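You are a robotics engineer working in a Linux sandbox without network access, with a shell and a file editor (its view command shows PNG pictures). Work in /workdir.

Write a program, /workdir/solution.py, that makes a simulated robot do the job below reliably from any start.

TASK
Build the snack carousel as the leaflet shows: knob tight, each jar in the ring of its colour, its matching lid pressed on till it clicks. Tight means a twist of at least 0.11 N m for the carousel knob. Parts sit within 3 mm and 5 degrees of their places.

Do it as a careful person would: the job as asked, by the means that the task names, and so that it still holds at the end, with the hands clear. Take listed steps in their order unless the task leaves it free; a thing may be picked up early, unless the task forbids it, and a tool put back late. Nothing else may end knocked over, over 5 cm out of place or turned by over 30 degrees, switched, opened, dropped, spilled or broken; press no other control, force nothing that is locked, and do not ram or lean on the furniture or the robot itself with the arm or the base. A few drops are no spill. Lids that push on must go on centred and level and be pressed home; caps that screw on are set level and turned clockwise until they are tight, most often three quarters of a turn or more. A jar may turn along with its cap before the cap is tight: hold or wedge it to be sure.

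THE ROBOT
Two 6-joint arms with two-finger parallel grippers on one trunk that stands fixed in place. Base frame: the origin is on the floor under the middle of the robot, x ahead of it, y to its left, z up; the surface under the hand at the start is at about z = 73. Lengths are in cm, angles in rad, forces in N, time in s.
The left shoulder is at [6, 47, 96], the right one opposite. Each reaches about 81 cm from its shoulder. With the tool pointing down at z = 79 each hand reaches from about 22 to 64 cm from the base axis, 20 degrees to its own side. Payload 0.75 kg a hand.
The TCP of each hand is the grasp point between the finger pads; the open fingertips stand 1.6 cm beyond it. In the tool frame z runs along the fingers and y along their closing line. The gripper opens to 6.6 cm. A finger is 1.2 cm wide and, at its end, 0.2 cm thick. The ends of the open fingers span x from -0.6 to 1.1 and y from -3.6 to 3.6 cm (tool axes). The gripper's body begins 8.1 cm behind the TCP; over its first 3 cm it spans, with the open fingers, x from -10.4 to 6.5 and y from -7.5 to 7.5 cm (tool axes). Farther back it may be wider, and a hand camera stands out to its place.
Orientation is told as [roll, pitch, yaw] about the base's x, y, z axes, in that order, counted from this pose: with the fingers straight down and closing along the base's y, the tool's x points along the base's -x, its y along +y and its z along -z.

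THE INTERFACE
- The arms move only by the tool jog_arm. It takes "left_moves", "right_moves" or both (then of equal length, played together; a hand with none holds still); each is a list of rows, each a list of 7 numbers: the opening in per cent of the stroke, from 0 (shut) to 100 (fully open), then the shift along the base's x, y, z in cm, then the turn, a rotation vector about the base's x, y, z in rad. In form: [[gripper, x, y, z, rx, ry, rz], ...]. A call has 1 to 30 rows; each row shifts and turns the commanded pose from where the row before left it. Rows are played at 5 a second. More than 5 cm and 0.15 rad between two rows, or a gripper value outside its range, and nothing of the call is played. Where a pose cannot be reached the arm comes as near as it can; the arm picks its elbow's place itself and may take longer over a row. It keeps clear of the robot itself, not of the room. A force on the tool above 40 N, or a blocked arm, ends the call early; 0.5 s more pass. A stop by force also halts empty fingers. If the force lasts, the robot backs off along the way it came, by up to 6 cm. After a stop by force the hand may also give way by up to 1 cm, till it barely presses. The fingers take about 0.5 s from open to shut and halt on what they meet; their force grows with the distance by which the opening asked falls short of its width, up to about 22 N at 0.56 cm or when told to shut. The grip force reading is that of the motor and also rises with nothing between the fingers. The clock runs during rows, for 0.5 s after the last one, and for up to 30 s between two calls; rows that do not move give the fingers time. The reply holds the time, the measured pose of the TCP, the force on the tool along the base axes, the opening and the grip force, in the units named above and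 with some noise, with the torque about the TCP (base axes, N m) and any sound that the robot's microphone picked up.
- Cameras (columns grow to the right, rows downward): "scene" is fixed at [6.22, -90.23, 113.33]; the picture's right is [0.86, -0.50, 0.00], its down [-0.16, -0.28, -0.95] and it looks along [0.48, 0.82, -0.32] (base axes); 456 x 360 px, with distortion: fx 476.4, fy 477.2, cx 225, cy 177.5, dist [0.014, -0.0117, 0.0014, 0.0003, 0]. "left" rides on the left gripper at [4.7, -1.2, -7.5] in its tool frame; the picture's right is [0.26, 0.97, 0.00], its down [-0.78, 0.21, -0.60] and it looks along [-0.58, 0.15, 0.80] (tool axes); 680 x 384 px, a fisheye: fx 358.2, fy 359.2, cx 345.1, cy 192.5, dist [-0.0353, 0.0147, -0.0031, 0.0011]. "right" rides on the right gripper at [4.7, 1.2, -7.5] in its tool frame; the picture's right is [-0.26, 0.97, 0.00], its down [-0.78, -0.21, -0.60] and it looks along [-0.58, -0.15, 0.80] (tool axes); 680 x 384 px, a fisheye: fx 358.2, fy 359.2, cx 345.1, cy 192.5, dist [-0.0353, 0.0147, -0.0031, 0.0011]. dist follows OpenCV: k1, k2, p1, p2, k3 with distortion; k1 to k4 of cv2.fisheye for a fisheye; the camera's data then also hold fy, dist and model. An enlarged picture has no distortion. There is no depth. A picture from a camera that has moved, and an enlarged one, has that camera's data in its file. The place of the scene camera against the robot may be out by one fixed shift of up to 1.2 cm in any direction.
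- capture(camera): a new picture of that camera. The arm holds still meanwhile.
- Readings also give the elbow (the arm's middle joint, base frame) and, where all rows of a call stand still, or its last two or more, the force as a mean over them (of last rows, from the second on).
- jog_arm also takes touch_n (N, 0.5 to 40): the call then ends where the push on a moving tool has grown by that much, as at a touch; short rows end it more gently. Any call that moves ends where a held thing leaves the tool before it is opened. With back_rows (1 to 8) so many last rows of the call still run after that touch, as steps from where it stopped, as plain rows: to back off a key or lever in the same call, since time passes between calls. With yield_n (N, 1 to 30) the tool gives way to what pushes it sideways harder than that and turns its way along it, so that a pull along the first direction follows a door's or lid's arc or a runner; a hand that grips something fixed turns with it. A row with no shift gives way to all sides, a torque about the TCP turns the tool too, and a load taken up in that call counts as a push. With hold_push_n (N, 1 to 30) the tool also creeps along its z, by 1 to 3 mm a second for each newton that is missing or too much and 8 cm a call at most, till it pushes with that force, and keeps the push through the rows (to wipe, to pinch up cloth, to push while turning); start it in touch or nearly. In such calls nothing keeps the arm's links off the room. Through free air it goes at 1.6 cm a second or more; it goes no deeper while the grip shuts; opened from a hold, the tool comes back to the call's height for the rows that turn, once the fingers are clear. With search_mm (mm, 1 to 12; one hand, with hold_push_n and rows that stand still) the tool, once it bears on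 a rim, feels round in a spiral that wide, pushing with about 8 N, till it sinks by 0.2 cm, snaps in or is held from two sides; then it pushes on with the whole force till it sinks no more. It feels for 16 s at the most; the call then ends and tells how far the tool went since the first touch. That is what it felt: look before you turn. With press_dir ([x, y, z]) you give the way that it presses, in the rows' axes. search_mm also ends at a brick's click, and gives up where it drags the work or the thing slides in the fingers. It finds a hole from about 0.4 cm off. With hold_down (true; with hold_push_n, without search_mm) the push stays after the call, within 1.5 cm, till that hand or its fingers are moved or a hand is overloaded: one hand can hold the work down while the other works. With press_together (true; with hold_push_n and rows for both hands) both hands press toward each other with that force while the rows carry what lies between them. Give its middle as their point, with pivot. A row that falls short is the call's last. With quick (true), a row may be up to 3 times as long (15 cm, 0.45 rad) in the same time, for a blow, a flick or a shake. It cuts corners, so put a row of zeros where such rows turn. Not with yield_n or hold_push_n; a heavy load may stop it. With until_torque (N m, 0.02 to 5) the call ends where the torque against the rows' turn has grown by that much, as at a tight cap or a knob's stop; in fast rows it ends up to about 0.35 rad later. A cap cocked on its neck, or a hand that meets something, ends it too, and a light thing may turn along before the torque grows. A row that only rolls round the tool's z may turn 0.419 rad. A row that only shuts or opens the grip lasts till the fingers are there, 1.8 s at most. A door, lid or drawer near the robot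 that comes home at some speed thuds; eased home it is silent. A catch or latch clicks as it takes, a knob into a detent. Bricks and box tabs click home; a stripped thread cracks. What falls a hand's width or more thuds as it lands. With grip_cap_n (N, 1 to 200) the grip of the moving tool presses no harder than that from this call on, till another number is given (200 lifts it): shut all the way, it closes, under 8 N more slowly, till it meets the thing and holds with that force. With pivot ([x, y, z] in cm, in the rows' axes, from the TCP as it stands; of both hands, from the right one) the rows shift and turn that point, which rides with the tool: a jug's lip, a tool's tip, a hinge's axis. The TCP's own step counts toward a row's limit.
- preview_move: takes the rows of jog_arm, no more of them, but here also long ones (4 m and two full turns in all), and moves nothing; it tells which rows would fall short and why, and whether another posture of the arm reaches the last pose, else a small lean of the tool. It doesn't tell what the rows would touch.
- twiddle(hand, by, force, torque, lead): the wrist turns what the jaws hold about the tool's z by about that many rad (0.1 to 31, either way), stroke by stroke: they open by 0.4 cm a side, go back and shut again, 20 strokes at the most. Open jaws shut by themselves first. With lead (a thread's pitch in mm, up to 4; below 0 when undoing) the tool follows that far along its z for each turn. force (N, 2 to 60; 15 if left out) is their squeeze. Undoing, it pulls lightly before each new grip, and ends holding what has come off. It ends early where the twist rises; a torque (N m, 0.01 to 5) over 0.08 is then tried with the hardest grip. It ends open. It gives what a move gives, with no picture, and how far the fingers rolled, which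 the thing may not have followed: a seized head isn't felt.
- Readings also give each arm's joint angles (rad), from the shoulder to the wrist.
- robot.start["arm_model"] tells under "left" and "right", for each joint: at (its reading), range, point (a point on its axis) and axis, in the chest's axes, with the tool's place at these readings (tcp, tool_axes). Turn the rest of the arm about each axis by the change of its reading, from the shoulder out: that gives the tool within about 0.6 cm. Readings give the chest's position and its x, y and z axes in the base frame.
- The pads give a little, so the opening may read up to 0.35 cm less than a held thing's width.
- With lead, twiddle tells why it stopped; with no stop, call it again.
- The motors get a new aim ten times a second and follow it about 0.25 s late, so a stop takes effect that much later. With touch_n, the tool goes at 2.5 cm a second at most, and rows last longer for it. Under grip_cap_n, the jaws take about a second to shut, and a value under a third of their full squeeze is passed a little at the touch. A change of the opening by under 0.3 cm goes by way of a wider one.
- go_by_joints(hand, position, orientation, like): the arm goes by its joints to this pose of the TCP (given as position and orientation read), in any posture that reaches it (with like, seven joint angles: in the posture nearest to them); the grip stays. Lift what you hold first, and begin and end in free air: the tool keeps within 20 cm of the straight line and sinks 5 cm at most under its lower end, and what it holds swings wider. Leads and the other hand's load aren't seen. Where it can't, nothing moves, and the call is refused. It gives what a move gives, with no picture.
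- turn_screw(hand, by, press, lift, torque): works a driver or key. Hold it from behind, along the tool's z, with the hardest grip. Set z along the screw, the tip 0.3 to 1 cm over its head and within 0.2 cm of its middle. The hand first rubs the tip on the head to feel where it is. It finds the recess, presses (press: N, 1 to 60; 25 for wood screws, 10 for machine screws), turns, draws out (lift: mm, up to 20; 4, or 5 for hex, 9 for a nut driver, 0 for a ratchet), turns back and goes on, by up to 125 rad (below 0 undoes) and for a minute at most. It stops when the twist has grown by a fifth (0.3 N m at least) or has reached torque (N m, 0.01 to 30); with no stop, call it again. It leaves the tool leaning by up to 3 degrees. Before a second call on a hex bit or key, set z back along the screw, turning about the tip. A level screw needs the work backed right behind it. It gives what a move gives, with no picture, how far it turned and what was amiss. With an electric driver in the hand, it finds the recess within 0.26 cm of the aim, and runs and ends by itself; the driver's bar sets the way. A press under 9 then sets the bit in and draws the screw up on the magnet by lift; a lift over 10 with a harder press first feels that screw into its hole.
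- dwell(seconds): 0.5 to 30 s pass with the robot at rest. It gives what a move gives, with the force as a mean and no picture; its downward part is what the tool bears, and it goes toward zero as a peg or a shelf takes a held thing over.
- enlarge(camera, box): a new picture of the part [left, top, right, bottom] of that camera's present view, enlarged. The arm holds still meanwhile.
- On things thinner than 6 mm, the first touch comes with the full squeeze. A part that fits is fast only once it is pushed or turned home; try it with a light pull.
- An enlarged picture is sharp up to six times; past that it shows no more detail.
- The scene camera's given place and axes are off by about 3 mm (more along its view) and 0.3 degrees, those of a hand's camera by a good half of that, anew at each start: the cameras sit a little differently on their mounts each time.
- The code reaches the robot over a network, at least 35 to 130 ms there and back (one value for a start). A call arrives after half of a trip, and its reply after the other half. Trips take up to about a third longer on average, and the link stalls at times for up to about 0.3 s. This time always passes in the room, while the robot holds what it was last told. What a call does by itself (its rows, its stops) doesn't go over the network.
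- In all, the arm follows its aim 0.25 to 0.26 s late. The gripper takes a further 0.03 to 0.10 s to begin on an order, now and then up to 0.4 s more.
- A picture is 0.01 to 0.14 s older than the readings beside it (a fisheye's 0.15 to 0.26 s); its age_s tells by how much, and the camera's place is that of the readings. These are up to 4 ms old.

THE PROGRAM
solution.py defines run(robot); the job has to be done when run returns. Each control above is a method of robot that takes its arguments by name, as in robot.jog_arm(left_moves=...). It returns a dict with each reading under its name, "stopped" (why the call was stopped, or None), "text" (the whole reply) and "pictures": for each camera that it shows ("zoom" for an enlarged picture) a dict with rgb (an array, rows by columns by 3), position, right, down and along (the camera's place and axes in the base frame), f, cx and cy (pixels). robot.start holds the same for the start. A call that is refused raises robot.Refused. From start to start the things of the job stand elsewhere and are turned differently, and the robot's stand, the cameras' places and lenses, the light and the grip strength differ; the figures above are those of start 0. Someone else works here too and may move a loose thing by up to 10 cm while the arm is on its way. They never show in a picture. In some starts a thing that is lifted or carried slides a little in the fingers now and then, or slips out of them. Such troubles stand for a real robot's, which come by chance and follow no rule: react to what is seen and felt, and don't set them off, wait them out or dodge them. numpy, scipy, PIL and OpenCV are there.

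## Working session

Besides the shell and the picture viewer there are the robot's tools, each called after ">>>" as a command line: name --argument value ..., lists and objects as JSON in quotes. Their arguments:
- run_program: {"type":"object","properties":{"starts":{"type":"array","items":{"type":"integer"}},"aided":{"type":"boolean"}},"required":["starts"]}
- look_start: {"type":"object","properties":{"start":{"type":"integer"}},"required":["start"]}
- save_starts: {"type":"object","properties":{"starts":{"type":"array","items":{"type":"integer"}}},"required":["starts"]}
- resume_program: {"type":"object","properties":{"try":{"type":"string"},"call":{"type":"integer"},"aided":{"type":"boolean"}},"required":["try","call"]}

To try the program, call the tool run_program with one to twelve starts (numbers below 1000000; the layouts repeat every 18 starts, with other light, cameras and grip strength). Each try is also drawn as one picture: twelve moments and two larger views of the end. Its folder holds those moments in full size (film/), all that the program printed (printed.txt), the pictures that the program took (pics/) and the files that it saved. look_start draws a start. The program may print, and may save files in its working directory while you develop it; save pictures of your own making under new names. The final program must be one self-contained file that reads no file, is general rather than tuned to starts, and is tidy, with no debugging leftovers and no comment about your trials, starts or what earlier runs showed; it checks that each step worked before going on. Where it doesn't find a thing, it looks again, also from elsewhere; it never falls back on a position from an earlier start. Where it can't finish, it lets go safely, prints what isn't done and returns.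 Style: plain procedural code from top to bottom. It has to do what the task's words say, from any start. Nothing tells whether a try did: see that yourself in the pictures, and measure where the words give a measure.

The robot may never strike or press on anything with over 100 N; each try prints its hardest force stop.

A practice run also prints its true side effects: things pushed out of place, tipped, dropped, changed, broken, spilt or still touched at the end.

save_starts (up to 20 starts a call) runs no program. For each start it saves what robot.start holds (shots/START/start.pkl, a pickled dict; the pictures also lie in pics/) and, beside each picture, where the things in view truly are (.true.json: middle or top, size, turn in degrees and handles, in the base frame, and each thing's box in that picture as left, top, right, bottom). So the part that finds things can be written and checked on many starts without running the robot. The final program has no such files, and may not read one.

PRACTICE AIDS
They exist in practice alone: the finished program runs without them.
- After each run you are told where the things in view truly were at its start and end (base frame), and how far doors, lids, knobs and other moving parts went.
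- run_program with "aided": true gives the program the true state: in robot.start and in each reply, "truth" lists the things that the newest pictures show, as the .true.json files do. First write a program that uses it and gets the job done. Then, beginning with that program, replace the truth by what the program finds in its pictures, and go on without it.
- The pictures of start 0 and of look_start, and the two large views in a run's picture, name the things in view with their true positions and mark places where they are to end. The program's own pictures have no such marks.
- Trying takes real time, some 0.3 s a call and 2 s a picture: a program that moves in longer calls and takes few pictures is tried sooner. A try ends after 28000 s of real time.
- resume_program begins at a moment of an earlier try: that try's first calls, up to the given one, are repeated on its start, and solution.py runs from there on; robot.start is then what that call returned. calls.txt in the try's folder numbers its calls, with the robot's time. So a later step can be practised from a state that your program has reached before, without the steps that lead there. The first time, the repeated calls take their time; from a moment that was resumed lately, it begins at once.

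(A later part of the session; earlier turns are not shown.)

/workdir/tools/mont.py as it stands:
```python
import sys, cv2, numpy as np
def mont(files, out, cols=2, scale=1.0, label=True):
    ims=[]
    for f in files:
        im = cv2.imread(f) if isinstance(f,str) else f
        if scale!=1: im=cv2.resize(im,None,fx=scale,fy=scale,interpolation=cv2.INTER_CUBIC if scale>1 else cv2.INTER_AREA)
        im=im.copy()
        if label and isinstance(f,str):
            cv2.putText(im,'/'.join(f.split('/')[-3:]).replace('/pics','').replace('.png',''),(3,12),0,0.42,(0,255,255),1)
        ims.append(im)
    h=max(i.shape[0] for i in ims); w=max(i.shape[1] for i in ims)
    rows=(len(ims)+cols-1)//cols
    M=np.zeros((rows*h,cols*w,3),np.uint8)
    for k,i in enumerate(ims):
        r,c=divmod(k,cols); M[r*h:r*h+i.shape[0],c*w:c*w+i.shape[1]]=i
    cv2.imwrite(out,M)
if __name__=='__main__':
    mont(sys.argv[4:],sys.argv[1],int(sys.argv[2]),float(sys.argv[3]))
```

View /workdir/tmp/a.png

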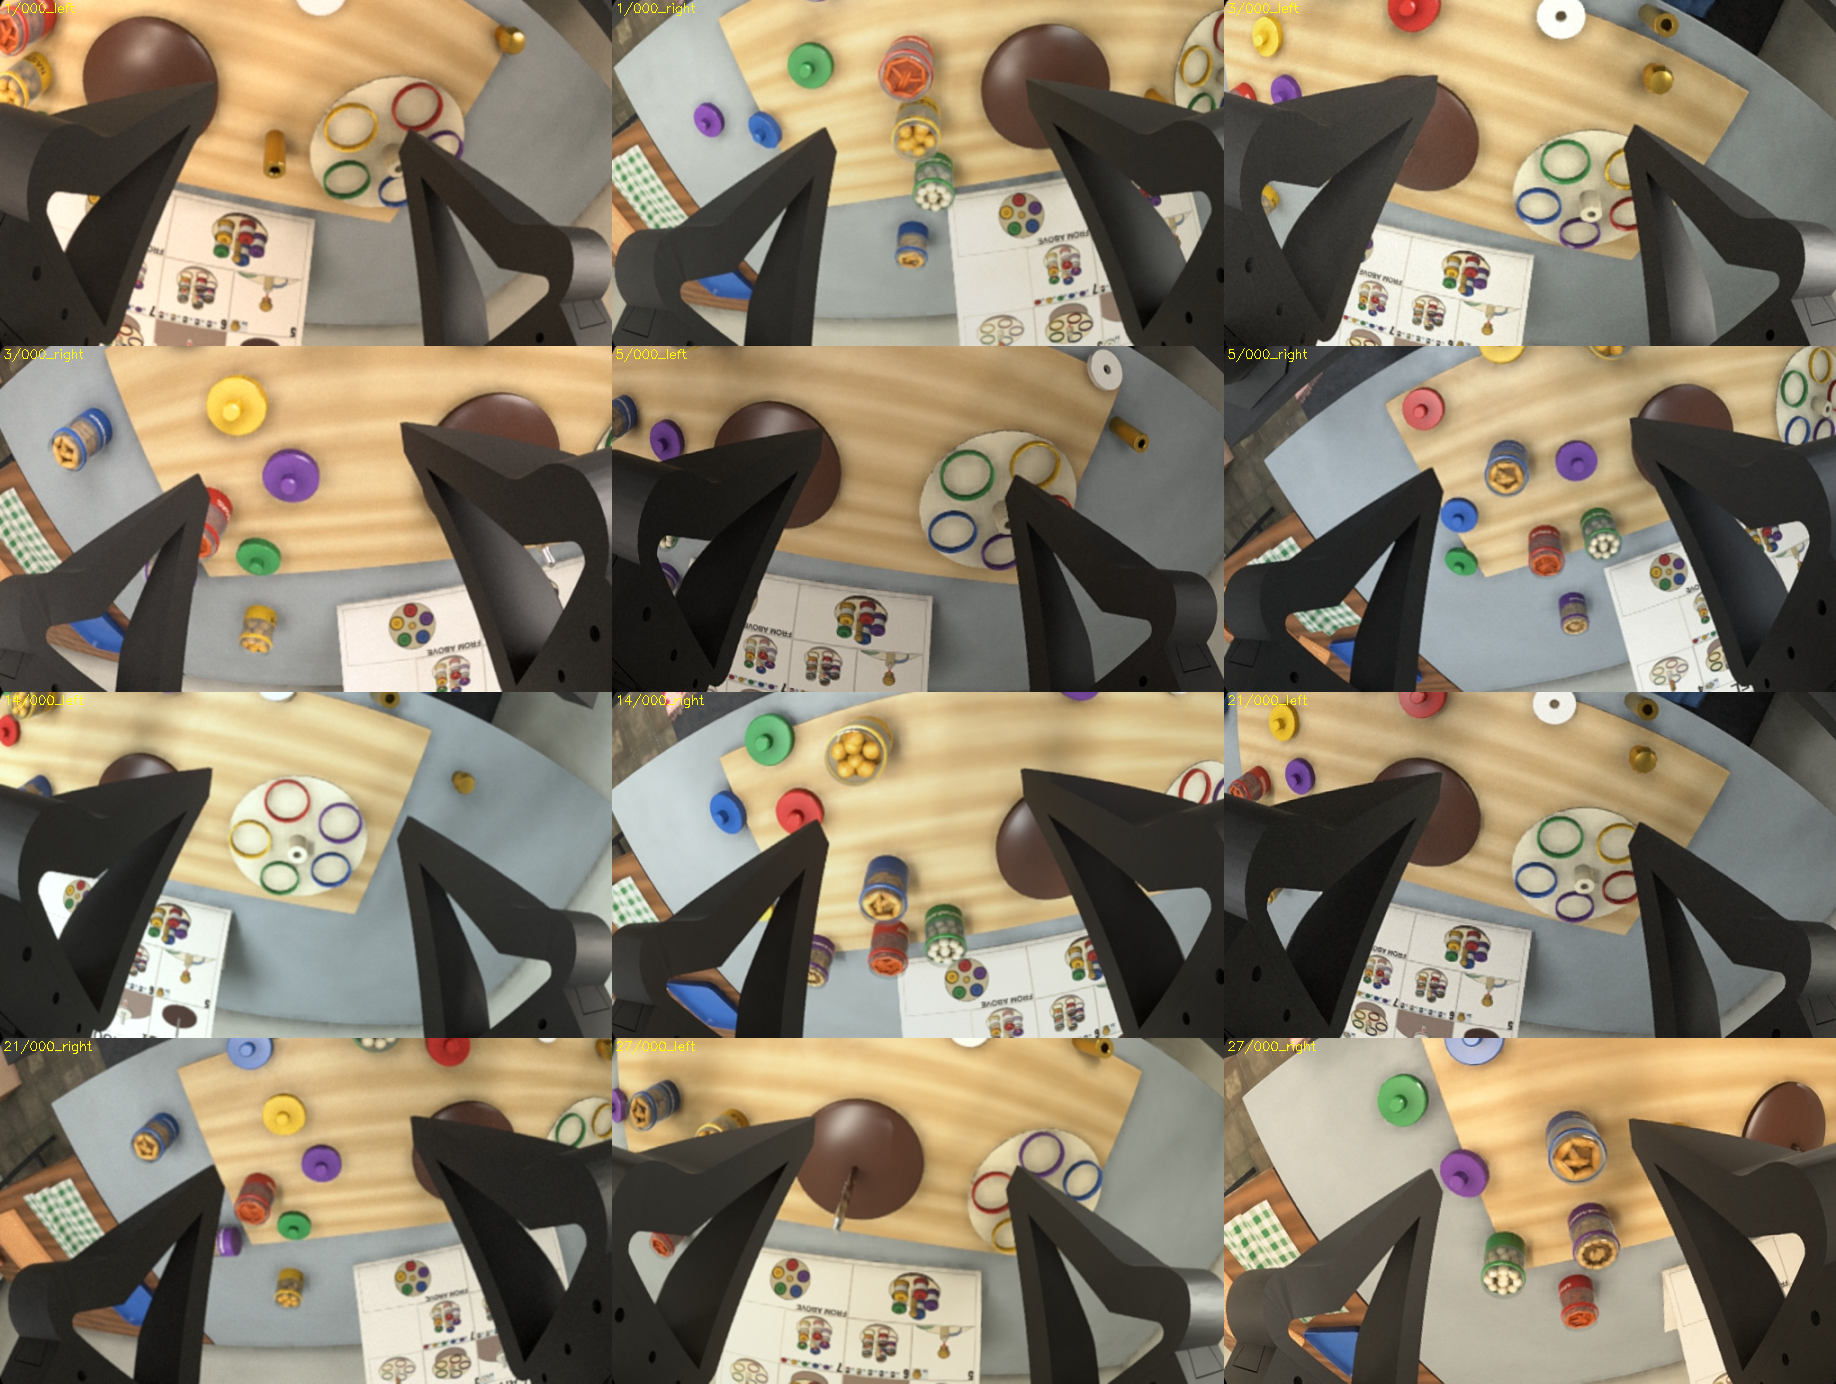

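```bash
cd /workdir && cat > solution.py <<'EOF'
import pickle, time, os, sys
import numpy as np
def run(robot):
    print(os.getcwd(), sys.version, os.cpu_count(), [m for m in dir(robot) if not m.startswith('_')])
    cmd=np.array(robot.start['right_position'])
    def jog(rows,**k):
        nonlocal cmd
        t=time.time()
        r=robot.jog_arm(right_moves=rows,**k)
        cmd=cmd+np.sum(np.array(rows)[:,1:4],0)
        print('t',r['time_s'],'cmd',cmd.round(2),'err',(np.array(r['right_position'])-cmd).round(2),r['right_orientation'],r['right_ft_force'],r['right_moment'],r['stopped'],list(r['pictures']),round(time.time()-t,2))
        return r
    r=jog([[100,0,0,0,0,0,0]])
    print(r['text']); print(r.keys())
    jog([[100,2,0,0,0,0,0]]*3)
    jog([[100,0,0,0,0,0,0]]*3)
    for i in range(8): jog([[100,0.1,0,0,0,0,0]])
    for i in range(12): jog([[100,-0.1,0,0,0,0,0]])
    for i in range(10): jog([[100,0,0.1,0,0,0,0]])
    for i in range(12): jog([[100,0,-0.1,0,0,0,0]])
    jog([[100,0,0,-2,0,0,0]]*3)
    for i in range(5): jog([[100,0,0,-0.1,0,0,0]])
    for i in range(15): jog([[100,0,0,0.2,0,0,0]])
    for i in range(6): jog([[100,0,0,0,0,0,0.01]])
    for i in range(6): jog([[100,0,0,0,0,0.01,0]])
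    for i in range(6): jog([[100,0,0,0,0.01,0,0]])
    t=time.time(); r=robot.capture(camera='right'); print(r['text'], r.keys(), time.time()-t)
    print({k:v for k,v in r['pictures']['right'].items() if k!='rgb'})
    t=time.time(); r=robot.enlarge(camera='right',box=[170,0,510,192]); print(r['text'], r.keys(), time.time()-t)
    print({k:v for k,v in r['pictures']['zoom'].items() if k!='rgb'},r['pictures']['zoom']['rgb'].shape)
    r=robot.enlarge(camera='right',box=[0,0,680,384]); print(r['text'])
    print({k:v for k,v in r['pictures']['zoom'].items() if k!='rgb'},r['pictures']['zoom']['rgb'].shape)
    r=robot.enlarge(camera='right',box=[100,0,200,100]); print(r['text'])
    print({k:v for k,v in r['pictures']['zoom'].items() if k!='rgb'},r['pictures']['zoom']['rgb'].shape)
    r=robot.preview_move(right_moves=[[100,40,0,-10,0,0,0]]); print(r)
    r=robot.dwell(seconds=1); print(r['text'])
EOF
```

```text
(no output)
```

>>> run_program --starts '[0]'

```text
start 0: the program ran to its end; ended at 74 s after 90 calls; force stops 0; side effects: none; picture: runs/004_start0/film.png
truly, at the start (base frame, cm): carousel base middle [47.0, 0.0, 81.0], turned -90.0 degrees; bearing ring middle [28.8, -2.6, 74.3], turned 178.0 degrees; carousel turntable middle [48.0, 24.5, 75.8], turned -65.0 degrees; carousel column middle [29.5, 22.6, 76.9], turned 38.0 degrees; red snack jar middle [56.7, -21.2, 77.4], turned -23.0 degrees; yellow snack jar middle [72.6, -31.0, 76.5], turned 151.0 degrees; green snack jar middle [58.0, -44.8, 76.5], turned -94.0 degrees; blue snack jar middle [46.5, -21.4, 77.4], turned 105.0 degrees; purple snack jar middle [58.4, -33.7, 77.4], turned -86.0 degrees; carousel knob middle [30.8, 34.0, 75.5], turned 76.0 degrees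; red jar lid middle [34.5, -24.2, 75.2], turned 13.0 degrees; yellow jar lid middle [46.6, -29.8, 75.2], turned 112.0 degrees; green jar lid middle [36.2, -35.2, 75.2], turned -108.0 degrees; blue jar lid middle [41.3, -44.6, 74.3], turned 83.0 degrees; purple jar lid middle [35.0, -16.4, 75.2], turned 177.0 degrees; carousel board middle [43.5, 0.0, 73.4], turned -90.0 degrees
truly, at the end (base frame, cm): carousel base middle [47.0, 0.0, 81.0], turned -90.0 degrees; bearing ring middle [28.8, -2.6, 74.3], turned 178.0 degrees; carousel turntable middle [48.0, 24.5, 75.8], turned -65.0 degrees; carousel column middle [29.5, 22.6, 76.9], turned 38.0 degrees; red snack jar middle [56.7, -21.2, 77.4], turned -23.0 degrees; yellow snack jar middle [72.6, -31.0, 76.5], turned 151.0 degrees; green snack jar middle [58.0, -44.8, 76.5], turned -94.0 degrees; blue snack jar middle [46.5, -21.4, 77.4], turned 105.0 degrees; purple snack jar middle [58.4, -33.7, 77.4], turned -86.0 degrees; carousel knob middle [30.8, 34.0, 75.5], turned 76.0 degrees; red jar lid middle [34.5, -24.2, 75.2], turned 13.0 degrees; yellow jar lid middle [46.6, -29.8, 75.2], turned 112.0 degrees; green jar lid middle [36.2, -35.2, 75.2], turned -108.0 degrees; blue jar lid middle [41.3, -44.6, 74.3], turned 83.0 degrees; purple jar lid middle [35.0, -16.4, 75.2], turned 177.0 degrees; carousel board middle [43.5, 0.0, 73.4], turned -90.0 degrees
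2] None [] 1.1
taken dict_keys(['stopped', 'text', 'taken', 'pictures']) 1.6441411972045898
{'position': array([ 37.32, -20.66, 109.95]), 'right': array([0.1892, 0.9817, 0.0228]), 'down': array([ 0.8332, -0.1728,  0.5253]), 'along': array([ 0.5195, -0.0804, -0.8506]), 'f': 358.2, 'cx': 345.1, 'cy': 192.5, 'fy': 359.2, 'dist': array([-0.0353,  0.0147, -0.0031,  0.0011]), 'model': 'fisheye', 'age_s': 0.242}
1.61 times; it has an f, cx and cy of its own dict_keys(['stopped', 'text', '1.61 times; it has an f, cx and cy of its own', 'pictures']) 1.806098222732544
{'position': array([ 37.32, -20.68, 109.95]), 'right': array([0.1898, 0.9816, 0.0233]), 'down': array([ 0.8332, -0.1737,  0.525 ]), 'along': array([ 0.5193, -0.0802, -0.8508]), 'f': 576.7, 'cx': 352.3, 'cy': 533.4, 'age_s': 0.238} (680, 680, 3)
0.44 times; it has an f, cx and cy of its own
{'position': array([ 37.32, -20.68, 109.95]), 'right': array([0.1899, 0.9815, 0.0234]), 'down': array([ 0.8333, -0.1738,  0.5249]), 'along': array([ 0.5193, -0.0801, -0.8508]), 'f': 158.5, 'cx': 339.9, 'cy': 339.9, 'age_s': 0.241} (680, 680, 3)
3.64 times; it has an f, cx and cy of its own
{'position': array([ 37.32, -20.68, 109.95]), 'right': array([0.1899, 0.9815, 0.0234]), 'down': array([ 0.8333, -0.1738,  0.5249]), 'along': array([ 0.5192, -0.0801, -0.8508]), 'f': 1303.1, 'cx': 1257.4, 'cy': 1016.1, 'age_s': 0.237} (680, 680, 3)
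{'stopped': None, 'text': 'right hand would fall short: row 1 (row 1: the arm is stretched; short by 27.3 cm and 0.0 rad; no clear posture reaches the last pose from here)', 'right hand would fall short': 'row 1 (row 1: the arm is stretched; short by 27.3 cm and 0.0 rad; no clear posture reaches the last pose from here)', 'pictures': {}}
time_s: 74.0
left_position: [38.75, 15.41, 95.08]
left_orientation: [0.012, 0.016, -0.004]
left_ft_force: [-0.1, -0.7, -0.2]
left_mean force: [0.01, -0.21, 0.07]
left_moment: [0.0, 0.0, -0.02]
left_opening: 6.6
left_gripper_force: 0.0
left_joint angles: [0.766, 0.379, 0.0, 1.415, 0.002, 1.368, 0.763]
left_elbow: [18.0, 35.52, 121.69]
right_position: [41.57, -21.31, 102.02]
right_orientation: [0.045, 0.078, 0.068]
right_ft_force: [8.4, 6.5, 2.2]
right_mean force: [8.24, 6.4, 2.4]
right_moment: [-0.1, 0.05, 0.0]
right_opening: 6.6
right_gripper_force: 0.0
right_joint angles: [0.59, 0.309, 0.0, 1.292, 0.079, 1.587, 0.522]
right_elbow: [18.31, -38.81, 122.8]
chest position: [-0.01, -0.02, 96.01]
chest axes: [[1.0, 0.0, 0.0], [0.0, 1.0, 0.0], [0.0, 0.0, 1.0]]
```

```bash
cd /workdir && cat $(ls -d runs/* | tail -1)/printed.txt
```

```text
/workdir/runs/004_start0 3.13.15 (main, Aug  5 2026, 12:25:43) [GCC 15.3.0] 2 ['Refused', 'start']
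t 0.8 cmd [ 35.93 -21.32 106.08] err [-0.03 -0.03  0.  ] [-0.014, 0.016, 0.005] [-2.5, -3.6, -2.0] [0.08, -0.01, 0.07] None [] 0.62
time_s: 0.8
left_position: [38.77, 15.35, 95.09]
left_orientation: [0.014, 0.014, -0.003]
left_ft_force: [-0.3, -0.3, -0.6]
left_mean force: [0.48, -0.14, 0.14]
left_moment: [0.07, 0.0, 0.02]
left_opening: 6.6
left_gripper_force: 0.0
left_joint angles: [0.768, 0.38, 0.0, 1.41, 0.002, 1.37, 0.764]
left_elbow: [18.0, 35.38, 121.58]
right_position: [35.9, -21.35, 106.08]
right_orientation: [-0.014, 0.016, 0.005]
right_ft_force: [-2.5, -3.6, -2.0]
right_mean force: [-2.14, -2.17, -2.01]
right_moment: [0.08, -0.01, 0.07]
right_opening: 6.6
right_gripper_force: 0.1
right_joint angles: [0.709, 0.131, 0.0, 1.403, 0.0, 1.628, 0.703]
right_elbow: [13.49, -40.6, 125.01]
right joints allow a turn about the tool's z of: [2.269, -3.665]
chest position: [-0.01, -0.02, 96.01]
chest axes: [[1.0, 0.0, 0.0], [0.0, 1.0, 0.0], [0.0, 0.0, 1.0]]
dict_keys(['stopped', 'text', 'time_s', 'left_position', 'left_orientation', 'left_ft_force', 'left_mean force', 'left_moment', 'left_opening', 'left_gripper_force', 'left_joint angles', 'left_elbow', 'right_position', 'right_orientation', 'right_ft_force', 'right_mean force', 'right_moment', 'right_opening', 'right_gripper_force', 'right_joint angles', 'right_elbow', "right joints allow a turn about the tool's z of", 'chest position', 'chest axes', 'pictures'])
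t 2.0 cmd [ 41.93 -21.32 106.08] err [-0.31  0.12 -0.24] [-0.014, 0.019, 0.004] [-8.4, -5.5, -4.1] [0.1, -0.04, -0.07] None [] 0.88
t 3.2 cmd [ 41.93 -21.32 106.08] err [-0.26  0.15 -0.2 ] [-0.014, 0.017, 0.003] [-8.7, -5.2, -4.7] [0.1, -0.03, -0.06] None [] 0.81
t 4.2 cmd [ 42.03 -21.32 106.08] err [-0.33  0.14 -0.14] [-0.014, 0.017, 0.005] [-8.2, -5.2, -4.3] [0.09, -0.06, -0.05] None [] 0.67
t 5.0 cmd [ 42.13 -21.32 106.08] err [-0.32  0.1  -0.11] [-0.014, 0.019, 0.005] [-8.7, -4.6, -5.1] [0.11, -0.05, -0.09] None [] 0.49
t 5.8 cmd [ 42.23 -21.32 106.08] err [-0.29  0.15 -0.19] [-0.014, 0.019, 0.007] [-9.6, -5.1, -4.4] [0.09, -0.07, -0.07] None [] 0.85
t 6.7 cmd [ 42.33 -21.32 106.08] err [-0.31  0.2  -0.15] [-0.014, 0.019, 0.005] [-8.7, -5.7, -5.0] [0.1, -0.08, -0.07] None [] 0.43
t 7.5 cmd [ 42.43 -21.32 106.08] err [-0.35  0.15 -0.12] [-0.014, 0.019, 0.005] [-8.8, -5.0, -4.5] [0.08, -0.08, -0.11] None [] 0.63
t 8.4 cmd [ 42.53 -21.32 106.08] err [-0.33  0.2  -0.12] [-0.014, 0.019, 0.005] [-9.0, -5.1, -4.6] [0.11, -0.08, -0.04] None [] 0.75
t 9.2 cmd [ 42.63 -21.32 106.08] err [-0.33  0.18 -0.09] [-0.014, 0.019, 0.005] [-8.2, -5.3, -4.9] [0.1, -0.03, -0.12] None [] 0.6
t 10.0 cmd [ 42.73 -21.32 106.08] err [-0.36  0.21 -0.19] [-0.014, 0.019, 0.005] [-8.5, -5.3, -4.9] [0.06, -0.03, -0.08] None [] 0.56
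t 10.9 cmd [ 42.63 -21.32 106.08] err [-0.24  0.21 -0.18] [-0.014, 0.019, 0.005] [-7.0, -4.5, -4.1] [0.09, -0.01, -0.06] None [] 0.78
t 11.7 cmd [ 42.53 -21.32 106.08] err [-0.13  0.21 -0.17] [-0.014, 0.019, 0.005] [-3.6, -1.9, -2.0] [0.03, 0.03, -0.05] None [] 0.55
t 12.5 cmd [ 42.43 -21.32 106.08] err [-0.02  0.21 -0.17] [-0.014, 0.019, 0.005] [1.5, 1.7, 1.8] [-0.04, 0.11, -0.05] None [] 0.66
t 13.4 cmd [ 42.33 -21.32 106.08] err [ 0.09  0.21 -0.17] [-0.014, 0.018, 0.005] [3.3, 2.5, 2.8] [-0.02, 0.1, 0.0] None [] 0.7
t 14.2 cmd [ 42.23 -21.32 106.08] err [ 0.18  0.2  -0.35] [-0.016, 0.02, 0.005] [7.4, 4.7, 4.1] [-0.05, 0.09, -0.02] None [] 0.6
t 15.0 cmd [ 42.13 -21.32 106.08] err [ 0.2   0.14 -0.65] [-0.019, 0.026, 0.005] [9.9, 6.3, 4.0] [-0.03, 0.11, 0.03] None [] 0.6
t 15.8 cmd [ 42.03 -21.32 106.08] err [ 0.28  0.13 -0.65] [-0.019, 0.026, 0.005] [10.0, 6.7, 3.2] [-0.03, 0.1, -0.04] None [] 0.61
t 16.6 cmd [ 41.93 -21.32 106.08] err [ 0.31  0.1  -0.63] [-0.019, 0.026, 0.005] [9.2, 5.8, 4.3] [-0.03, 0.13, 0.04] None [] 0.8
t 17.5 cmd [ 41.83 -21.32 106.08] err [ 0.31  0.04 -0.59] [-0.019, 0.026, 0.005] [8.9, 6.1, 4.1] [-0.04, 0.09, 0.09] None [] 0.58
t 18.3 cmd [ 41.73 -21.32 106.08] err [ 0.34 -0.01 -0.57] [-0.019, 0.026, 0.005] [9.0, 6.5, 3.7] [-0.03, 0.11, 0.09] None [] 0.67
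t 19.1 cmd [ 41.63 -21.32 106.08] err [ 0.43 -0.01 -0.61] [-0.019, 0.026, 0.003] [10.2, 6.2, 4.3] [-0.03, 0.12, 0.08] None [] 0.63
t 19.9 cmd [ 41.53 -21.32 106.08] err [ 0.42 -0.07 -0.65] [-0.019, 0.024, 0.003] [9.6, 5.5, 3.2] [-0.06, 0.08, 0.07] None [] 0.5
t 20.8 cmd [ 41.53 -21.22 106.08] err [ 0.35 -0.1  -0.67] [-0.019, 0.024, 0.003] [4.9, 3.1, 0.0] [0.04, -0.02, 0.07] None [] 0.52
t 21.7 cmd [ 41.53 -21.12 106.08] err [ 0.34 -0.19 -0.66] [-0.019, 0.024, 0.003] [4.7, 1.8, -0.1] [0.07, -0.06, 0.1] None [] 0.75
t 22.5 cmd [ 41.53 -21.02 106.08] err [ 0.22 -0.19 -0.62] [-0.019, 0.026, 0.004] [2.6, -0.1, -1.2] [0.08, -0.06, 0.05] None [] 0.54
t 23.3 cmd [ 41.53 -20.92 106.08] err [ 0.13 -0.23 -0.62] [-0.021, 0.028, 0.005] [-2.7, -2.6, -4.2] [0.05, -0.1, 0.1] None [] 0.62
t 24.1 cmd [ 41.53 -20.82 106.08] err [ 0.12 -0.28 -0.5 ] [-0.019, 0.026, 0.005] [-5.4, -4.2, -4.5] [0.07, -0.09, 0.11] None [] 0.59
t 24.9 cmd [ 41.53 -20.72 106.08] err [ 0.04 -0.22 -0.41] [-0.019, 0.025, 0.005] [-4.4, -4.0, -4.1] [0.07, -0.1, 0.1] None [] 0.57
t 25.8 cmd [ 41.53 -20.62 106.08] err [ 0.02 -0.28 -0.34] [-0.019, 0.023, 0.005] [-5.5, -4.6, -4.6] [0.09, -0.08, 0.1] None [] 0.53
t 26.6 cmd [ 41.53 -20.52 106.08] err [ 0.02 -0.29 -0.23] [-0.016, 0.021, 0.005] [-7.2, -6.0, -4.2] [0.06, -0.05, 0.09] None [] 0.53
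t 27.4 cmd [ 41.53 -20.42 106.08] err [ 0.   -0.35 -0.21] [-0.016, 0.021, 0.004] [-5.8, -5.5, -4.2] [0.09, -0.08, 0.07] None [] 0.88
t 28.3 cmd [ 41.53 -20.32 106.08] err [-0.01 -0.35 -0.06] [-0.016, 0.019, 0.004] [-7.9, -6.9, -4.3] [0.05, -0.08, 0.12] None [] 0.62
t 29.1 cmd [ 41.53 -20.42 106.08] err [-0.01 -0.24 -0.05] [-0.014, 0.018, 0.004] [-4.5, -4.0, -2.5] [0.07, -0.04, 0.05] None [] 0.55
t 29.9 cmd [ 41.53 -20.52 106.08] err [-0.01 -0.13 -0.05] [-0.014, 0.018, 0.004] [-3.4, -3.0, -2.4] [0.03, -0.05, 0.05] None [] 0.56
t 30.8 cmd [ 41.53 -20.62 106.08] err [-0.01 -0.03 -0.04] [-0.014, 0.018, 0.004] [-1.7, -1.3, -1.5] [0.04, -0.01, 0.05] None [] 0.57
t 31.6 cmd [ 41.53 -20.72 106.08] err [ 0.02  0.1  -0.04] [-0.014, 0.016, 0.005] [1.2, 1.2, 2.1] [-0.04, 0.09, -0.05] None [] 0.51
t 32.4 cmd [ 41.53 -20.82 106.08] err [ 0.02  0.19 -0.05] [-0.014, 0.016, 0.004] [-0.4, 1.1, -0.5] [0.02, -0.04, -0.08] None [] 0.57
t 33.2 cmd [ 41.53 -20.92 106.08] err [ 0.03  0.29 -0.05] [-0.014, 0.018, 0.005] [4.0, 4.2, 2.8] [-0.02, 0.03, -0.11] None [] 0.92
t 34.0 cmd [ 41.53 -21.02 106.08] err [-0.02  0.35 -0.29] [-0.016, 0.019, 0.005] [6.6, 5.5, 4.7] [-0.03, 0.05, -0.1] None [] 0.47
t 34.9 cmd [ 41.53 -21.12 106.08] err [-0.02  0.44 -0.3 ] [-0.016, 0.019, 0.005] [5.8, 5.4, 4.1] [-0.07, 0.1, -0.1] None [] 0.54
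t 35.7 cmd [ 41.53 -21.22 106.08] err [ 0.02  0.44 -0.47] [-0.017, 0.023, 0.007] [8.2, 6.6, 3.7] [-0.08, 0.08, -0.1] None [] 0.5
t 36.7 cmd [ 41.53 -21.32 106.08] err [ 0.06  0.41 -0.59] [-0.019, 0.024, 0.007] [8.7, 7.7, 4.0] [-0.04, 0.06, -0.09] None [] 0.6
t 37.7 cmd [ 41.53 -21.42 106.08] err [ 0.    0.43 -0.64] [-0.019, 0.024, 0.007] [6.8, 7.1, 1.6] [0.02, 0.03, -0.08] None [] 0.61
t 38.5 cmd [ 41.53 -21.52 106.08] err [ 0.08  0.43 -0.61] [-0.019, 0.024, 0.007] [5.2, 4.3, 0.9] [0.03, -0.05, -0.07] None [] 0.93
t 39.8 cmd [ 41.53 -21.52 100.08] err [-0.1   0.31 -0.52] [-0.019, 0.024, 0.007] [7.2, 7.4, 2.2] [-0.02, 0.08, -0.08] None [] 0.69
t 40.6 cmd [ 41.53 -21.52  99.98] err [-0.14  0.24 -0.59] [-0.019, 0.026, 0.007] [7.5, 6.7, 1.0] [-0.07, 0.09, -0.11] None [] 0.54
t 41.4 cmd [ 41.53 -21.52  99.88] err [-0.1   0.24 -0.55] [-0.019, 0.025, 0.007] [7.6, 6.3, 2.9] [-0.06, 0.09, -0.06] None [] 0.48
t 42.3 cmd [ 41.53 -21.52  99.78] err [-0.11  0.23 -0.45] [-0.019, 0.025, 0.007] [6.5, 6.5, 2.1] [-0.07, 0.08, -0.09] None [] 0.57
t 43.1 cmd [ 41.53 -21.52  99.68] err [-0.13  0.22 -0.51] [-0.019, 0.023, 0.007] [7.2, 5.6, 1.1] [-0.06, 0.09, -0.04] None [] 0.53
t 43.9 cmd [ 41.53 -21.52  99.58] err [-0.12  0.22 -0.41] [-0.017, 0.023, 0.005] [6.6, 5.7, 1.6] [-0.05, 0.09, -0.07] None [] 1.05
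t 44.7 cmd [ 41.53 -21.52  99.78] err [-0.12  0.2  -0.61] [-0.017, 0.023, 0.005] [5.1, 5.4, -0.4] [0.02, 0.0, -0.1] None [] 0.53
t 45.6 cmd [ 41.53 -21.52  99.98] err [-0.2   0.12 -0.79] [-0.021, 0.028, 0.005] [2.8, 2.1, -0.9] [0.09, -0.08, -0.1] None [] 0.6
t 46.4 cmd [ 41.53 -21.52 100.18] err [-0.33  0.04 -0.97] [-0.026, 0.033, 0.005] [-2.3, 0.0, -3.9] [0.06, -0.08, -0.09] None [] 0.53
t 47.2 cmd [ 41.53 -21.52 100.38] err [-0.32  0.03 -0.97] [-0.026, 0.035, 0.005] [-1.3, -1.1, -4.3] [0.05, -0.06, -0.07] None [] 0.58
t 48.0 cmd [ 41.53 -21.52 100.58] err [-0.25  0.06 -0.88] [-0.025, 0.031, 0.005] [-1.1, 0.7, -3.7] [0.05, -0.06, -0.09] None [] 0.52
t 48.9 cmd [ 41.53 -21.52 100.78] err [-0.3   0.02 -1.04] [-0.026, 0.035, 0.005] [-1.4, -0.9, -3.7] [0.08, -0.09, -0.07] None [] 0.56
t 49.7 cmd [ 41.53 -21.52 100.98] err [-0.3   0.01 -1.12] [-0.026, 0.035, 0.005] [-1.2, 0.1, -4.0] [0.08, -0.1, -0.05] None [] 1.18
t 50.5 cmd [ 41.53 -21.52 101.18] err [-0.31  0.01 -1.11] [-0.028, 0.037, 0.005] [-1.1, 0.4, -4.5] [0.05, -0.06, -0.07] None [] 0.55
t 51.4 cmd [ 41.53 -21.52 101.38] err [-0.31 -0.02 -1.16] [-0.028, 0.037, 0.005] [-0.9, 0.5, -3.8] [0.07, -0.11, -0.04] None [] 0.69
t 52.2 cmd [ 41.53 -21.52 101.58] err [-0.27  0.01 -1.09] [-0.028, 0.035, 0.005] [-1.2, -0.1, -5.0] [0.08, -0.08, -0.05] None [] 0.48
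t 53.0 cmd [ 41.53 -21.52 101.78] err [-0.25  0.03 -1.04] [-0.026, 0.035, 0.005] [-1.4, 0.4, -4.1] [0.08, -0.05, -0.08] None [] 0.47
t 53.8 cmd [ 41.53 -21.52 101.98] err [-0.22  0.04 -0.98] [-0.026, 0.033, 0.005] [-0.8, -1.2, -4.1] [0.05, -0.11, -0.05] None [] 0.55
t 54.7 cmd [ 41.53 -21.52 102.18] err [-0.24  0.02 -1.07] [-0.026, 0.035, 0.005] [-1.7, 0.5, -3.6] [0.03, -0.09, -0.08] None [] 0.57
t 55.5 cmd [ 41.53 -21.52 102.38] err [-0.21  0.04 -1.04] [-0.026, 0.033, 0.005] [-2.3, -0.8, -3.4] [0.09, -0.11, -0.05] None [] 1.08
t 56.4 cmd [ 41.53 -21.52 102.58] err [-0.17  0.07 -0.91] [-0.024, 0.031, 0.005] [-2.3, -1.1, -4.3] [0.06, -0.07, -0.03] None [] 0.62
t 57.2 cmd [ 41.53 -21.52 102.58] err [-0.07  0.14 -0.88] [-0.021, 0.026, 0.014] [3.8, 3.7, -0.9] [-0.13, 0.03, -0.07] None [] 0.65
t 58.0 cmd [ 41.53 -21.52 102.58] err [-0.07  0.14 -0.87] [-0.019, 0.026, 0.019] [2.9, 2.3, -2.2] [0.04, 0.03, -0.09] None [] 0.61
t 58.8 cmd [ 41.53 -21.52 102.58] err [-0.14  0.13 -0.87] [-0.019, 0.03, 0.033] [1.8, 1.6, -3.3] [0.02, 0.05, -0.07] None [] 0.64
t 59.7 cmd [ 41.53 -21.52 102.58] err [-0.13  0.13 -0.85] [-0.018, 0.029, 0.043] [3.2, 1.9, -1.2] [0.07, 0.01, -0.09] None [] 0.57
t 60.5 cmd [ 41.53 -21.52 102.58] err [-0.13  0.12 -0.83] [-0.018, 0.029, 0.049] [3.1, 2.5, -1.6] [0.06, -0.02, -0.09] None [] 0.61
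t 61.7 cmd [ 41.53 -21.52 102.58] err [-0.12  0.14 -0.81] [-0.018, 0.03, 0.059] [2.5, 2.9, -1.3] [0.05, 0.01, -0.08] None [] 1.26
t 62.5 cmd [ 41.53 -21.52 102.58] err [-0.28  0.04 -0.58] [-0.021, 0.038, 0.061] [-4.0, -1.5, -4.0] [0.01, -0.08, -0.1] None [] 0.54
t 63.3 cmd [ 41.53 -21.52 102.58] err [-0.31  0.08 -0.53] [-0.017, 0.04, 0.064] [-5.4, -2.3, -3.1] [0.01, -0.1, -0.05] None [] 0.6
t 64.1 cmd [ 41.53 -21.52 102.58] err [-0.33  0.01 -0.11] [-0.012, 0.047, 0.065] [-8.0, -5.0, -3.1] [-0.01, -0.14, -0.09] None [] 0.7
t 65.0 cmd [ 41.53 -21.52 102.58] err [-0.35  0.03 -0.07] [-0.012, 0.056, 0.066] [-9.0, -5.1, -3.9] [-0.01, -0.12, -0.1] None [] 0.61
t 65.8 cmd [ 41.53 -21.52 102.58] err [-0.36  0.05 -0.04] [-0.012, 0.066, 0.066] [-8.6, -4.5, -4.4] [0.03, -0.13, -0.1] None [] 0.57
t 66.6 cmd [ 41.53 -21.52 102.58] err [-0.32  0.01 -0.08] [-0.012, 0.075, 0.066] [-8.0, -4.4, -4.7] [0.01, -0.12, -0.1] None [] 0.96
t 67.5 cmd [ 41.53 -21.52 102.58] err [-0.21  0.09 -0.04] [0.002, 0.077, 0.068] [-2.0, 0.8, 0.4] [-0.11, 0.01, -0.1] None [] 0.62
t 68.3 cmd [ 41.53 -21.52 102.58] err [-0.14  0.18 -0.07] [0.011, 0.077, 0.071] [1.5, 2.2, 0.1] [-0.1, 0.02, -0.05] None [] 0.55
t 69.1 cmd [ 41.53 -21.52 102.58] err [-0.1   0.18 -0.06] [0.016, 0.077, 0.07] [1.7, 1.7, 0.9] [-0.09, 0.05, -0.06] None [] 0.5
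t 70.0 cmd [ 41.53 -21.52 102.58] err [ 0.02  0.25 -0.29] [0.03, 0.078, 0.064] [6.4, 4.4, 3.4] [-0.1, 0.04, -0.05] None [] 0.6
t 70.9 cmd [ 41.53 -21.52 102.58] err [ 0.04  0.3  -0.45] [0.037, 0.077, 0.07] [7.8, 5.9, 3.4] [-0.13, 0.0, -0.1] None [] 0.6
t 71.7 cmd [ 41.53 -21.52 102.58] err [ 0.05  0.25 -0.53] [0.042, 0.077, 0.072] [7.6, 6.9, 2.4] [-0.12, 0.05, -0.02] None [] 1.1
taken dict_keys(['stopped', 'text', 'taken', 'pictures']) 1.6441411972045898
{'position': array([ 37.32, -20.66, 109.95]), 'right': array([0.1892, 0.9817, 0.0228]), 'down': array([ 0.8332, -0.1728,  0.5253]), 'along': array([ 0.5195, -0.0804, -0.8506]), 'f': 358.2, 'cx': 345.1, 'cy': 192.5, 'fy': 359.2, 'dist': array([-0.0353,  0.0147, -0.0031,  0.0011]), 'model': 'fisheye', 'age_s': 0.242}
1.61 times; it has an f, cx and cy of its own dict_keys(['stopped', 'text', '1.61 times; it has an f, cx and cy of its own', 'pictures']) 1.806098222732544
{'position': array([ 37.32, -20.68, 109.95]), 'right': array([0.1898, 0.9816, 0.0233]), 'down': array([ 0.8332, -0.1737,  0.525 ]), 'along': array([ 0.5193, -0.0802, -0.8508]), 'f': 576.7, 'cx': 352.3, 'cy': 533.4, 'age_s': 0.238} (680, 680, 3)
0.44 times; it has an f, cx and cy of its own
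{'position': array([ 37.32, -20.68, 109.95]), 'right': array([0.1899, 0.9815, 0.0234]), 'down': array([ 0.8333, -0.1738,  0.5249]), 'along': array([ 0.5193, -0.0801, -0.8508]), 'f': 158.5, 'cx': 339.9, 'cy': 339.9, 'age_s': 0.241} (680, 680, 3)
3.64 times; it has an f, cx and cy of its own
{'position': array([ 37.32, -20.68, 109.95]), 'right': array([0.1899, 0.9815, 0.0234]), 'down': array([ 0.8333, -0.1738,  0.5249]), 'along': array([ 0.5192, -0.0801, -0.8508]), 'f': 1303.1, 'cx': 1257.4, 'cy': 1016.1, 'age_s': 0.237} (680, 680, 3)
{'stopped': None, 'text': 'right hand would fall short: row 1 (row 1: the arm is stretched; short by 27.3 cm and 0.0 rad; no clear posture reaches the last pose from here)', 'right hand would fall short': 'row 1 (row 1: the arm is stretched; short by 27.3 cm and 0.0 rad; no clear posture reaches the last pose from here)', 'pictures': {}}
time_s: 74.0
left_position: [38.75, 15.41, 95.08]
left_orientation: [0.012, 0.016, -0.004]
left_ft_force: [-0.1, -0.7, -0.2]
left_mean force: [0.01, -0.21, 0.07]
left_moment: [0.0, 0.0, -0.02]
left_opening: 6.6
left_gripper_force: 0.0
left_joint angles: [0.766, 0.379, 0.0, 1.415, 0.002, 1.368, 0.763]
left_elbow: [18.0, 35.52, 121.69]
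right_position: [41.57, -21.31, 102.02]
right_orientation: [0.045, 0.078, 0.068]
right_ft_force: [8.4, 6.5, 2.2]
right_mean force: [8.24, 6.4, 2.4]
right_moment: [-0.1, 0.05, 0.0]
right_opening: 6.6
right_gripper_force: 0.0
right_joint angles: [0.59, 0.309, 0.0, 1.292, 0.079, 1.587, 0.522]
right_elbow: [18.31, -38.81, 122.8]
chest position: [-0.01, -0.02, 96.01]
chest axes: [[1.0, 0.0, 0.0], [0.0, 1.0, 0.0], [0.0, 0.0, 1.0]]
```

```bash
cd /workdir
cat > solution.py <<'EOF'
import pickle
import numpy as np
def run(robot):
    out=[]
    p=robot.start['pictures']['scene']
    R=np.array([p['right'],p['down'],p['along']])
    for t in robot.start['truth']:
        if 'board' in t['name']: continue
        c=R@(np.array(t['centre'])-p['position'])
        u=p['cx']+p['f']*c[0]/c[2]; v=p['cy']+p['f']*c[1]/c[2]
        h=max(38,max(t['size'])*0.56*p['f']/c[2])
        box=[int(u-h),int(v-h*360/456),int(u+h),int(v+h*360/456)]
        try:
            r=robot.enlarge(camera='scene',box=box)
            out.append((t,r['pictures']['zoom']))
        except robot.Refused as e: print(e)
    pickle.dump(out,open('zooms.pkl','wb'))
EOF
```

```text
(no output)
```

>>> run_program --starts '[0,18]' --aided true

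```text
start 0: the program ran to its end; ended at 2 s after 15 calls; force stops 0; side effects: none; picture: runs/005_start0/film.png
truly, at the start (base frame, cm): carousel base middle [47.0, 0.0, 81.0], turned -90.0 degrees; bearing ring middle [28.8, -2.6, 74.3], turned 178.0 degrees; carousel turntable middle [48.0, 24.5, 75.8], turned -65.0 degrees; carousel column middle [29.5, 22.6, 76.9], turned 38.0 degrees; red snack jar middle [56.7, -21.2, 77.4], turned -23.0 degrees; yellow snack jar middle [72.6, -31.0, 76.5], turned 151.0 degrees; green snack jar middle [58.0, -44.8, 76.5], turned -94.0 degrees; blue snack jar middle [46.5, -21.4, 77.4], turned 105.0 degrees; purple snack jar middle [58.4, -33.7, 77.4], turned -86.0 degrees; carousel knob middle [30.8, 34.0, 75.5], turned 76.0 degrees; red jar lid middle [34.5, -24.2, 75.2], turned 13.0 degrees; yellow jar lid middle [46.6, -29.8, 75.2], turned 112.0 degrees; green jar lid middle [36.2, -35.2, 75.2], turned -108.0 degrees; blue jar lid middle [41.3, -44.6, 74.3], turned 83.0 degrees; purple jar lid middle [35.0, -16.4, 75.2], turned 177.0 degrees; carousel board middle [43.5, 0.0, 73.4], turned -90.0 degrees
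truly, at the end (base frame, cm): carousel base middle [47.0, 0.0, 81.0], turned -90.0 degrees; bearing ring middle [28.8, -2.6, 74.3], turned 178.0 degrees; carousel turntable middle [48.0, 24.5, 75.8], turned -65.0 degrees; carousel column middle [29.5, 22.6, 76.9], turned 38.0 degrees; red snack jar middle [56.7, -21.2, 77.4], turned -23.0 degrees; yellow snack jar middle [72.6, -31.0, 76.5], turned 151.0 degrees; green snack jar middle [58.0, -44.8, 76.5], turned -94.0 degrees; blue snack jar middle [46.5, -21.4, 77.4], turned 105.0 degrees; purple snack jar middle [58.4, -33.7, 77.4], turned -86.0 degrees; carousel knob middle [30.8, 34.0, 75.5], turned 76.0 degrees; red jar lid middle [34.5, -24.2, 75.2], turned 13.0 degrees; yellow jar lid middle [46.6, -29.8, 75.2], turned 112.0 degrees; green jar lid middle [36.2, -35.2, 75.2], turned -108.0 degrees; blue jar lid middle [41.3, -44.6, 74.3], turned 83.0 degrees; purple jar lid middle [35.0, -16.4, 75.2], turned 177.0 degrees; carousel board middle [43.5, 0.0, 73.4], turned -90.0 degrees

start 18: the program ran to its end; ended at 1 s after 15 calls; force stops 0; side effects: none; picture: runs/005_start18/film.png
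truly, at the start (base frame, cm): carousel base middle [47.0, 0.0, 81.0], turned -90.0 degrees; bearing ring middle [28.8, -2.6, 74.3], turned 178.0 degrees; carousel turntable middle [48.0, 24.5, 75.8], turned -65.0 degrees; carousel column middle [29.5, 22.6, 76.9], turned 38.0 degrees; red snack jar middle [56.7, -21.2, 77.4], turned -23.0 degrees; yellow snack jar middle [72.6, -31.0, 76.5], turned 151.0 degrees; green snack jar middle [58.0, -44.9, 76.5], turned -94.0 degrees; blue snack jar middle [46.5, -21.4, 77.4], turned 105.0 degrees; purple snack jar middle [58.4, -33.7, 77.4], turned -87.0 degrees; carousel knob middle [30.8, 34.0, 75.5], turned 76.0 degrees; red jar lid middle [34.5, -24.2, 75.2], turned 13.0 degrees; yellow jar lid middle [46.6, -29.8, 75.2], turned 112.0 degrees; green jar lid middle [36.2, -35.2, 75.2], turned -108.0 degrees; blue jar lid middle [41.3, -44.6, 74.3], turned 83.0 degrees; purple jar lid middle [35.0, -16.4, 75.2], turned 177.0 degrees; carousel board middle [43.5, 0.0, 73.4], turned -90.0 degrees
truly, at the end (base frame, cm): carousel base middle [47.0, 0.0, 81.0], turned -90.0 degrees; bearing ring middle [28.8, -2.6, 74.3], turned 178.0 degrees; carousel turntable middle [48.0, 24.5, 75.8], turned -65.0 degrees; carousel column middle [29.5, 22.6, 76.9], turned 38.0 degrees; red snack jar middle [56.7, -21.2, 77.4], turned -23.0 degrees; yellow snack jar middle [72.6, -31.0, 76.5], turned 151.0 degrees; green snack jar middle [58.0, -44.9, 76.5], turned -94.0 degrees; blue snack jar middle [46.5, -21.4, 77.4], turned 105.0 degrees; purple snack jar middle [58.4, -33.7, 77.4], turned -87.0 degrees; carousel knob middle [30.8, 34.0, 75.5], turned 76.0 degrees; red jar lid middle [34.5, -24.2, 75.2], turned 13.0 degrees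; yellow jar lid middle [46.6, -29.8, 75.2], turned 112.0 degrees; green jar lid middle [36.2, -35.2, 75.2], turned -108.0 degrees; blue jar lid middle [41.3, -44.6, 74.3], turned 83.0 degrees; purple jar lid middle [35.0, -16.4, 75.2], turned 177.0 degrees; carousel board middle [43.5, 0.0, 73.4], turned -90.0 degrees
```

```bash
cd /workdir && python3 - <<'EOF'
import pickle,cv2,numpy as np,sys
sys.path.insert(0,'tools')
from mont import mont
A=pickle.load(open('runs/005_start0/zooms.pkl','rb'));B=pickle.load(open('runs/005_start18/zooms.pkl','rb'))
sel=[(B,'carousel knob'),(B,'carousel column'),(B,'bearing ring'),(B,'carousel turntable'),(B,'carousel base'),(A,'green snack jar'),(A,'blue jar lid'),(A,'purple snack jar')]
ims=[]
for S,n in sel:
    for t,p in S:
        if t['name']==n: ims.append(p['rgb'][:,:,::-1])
mont(ims,'tmp/a.png',4,1.0)
EOF
```

```text
(no output)
```

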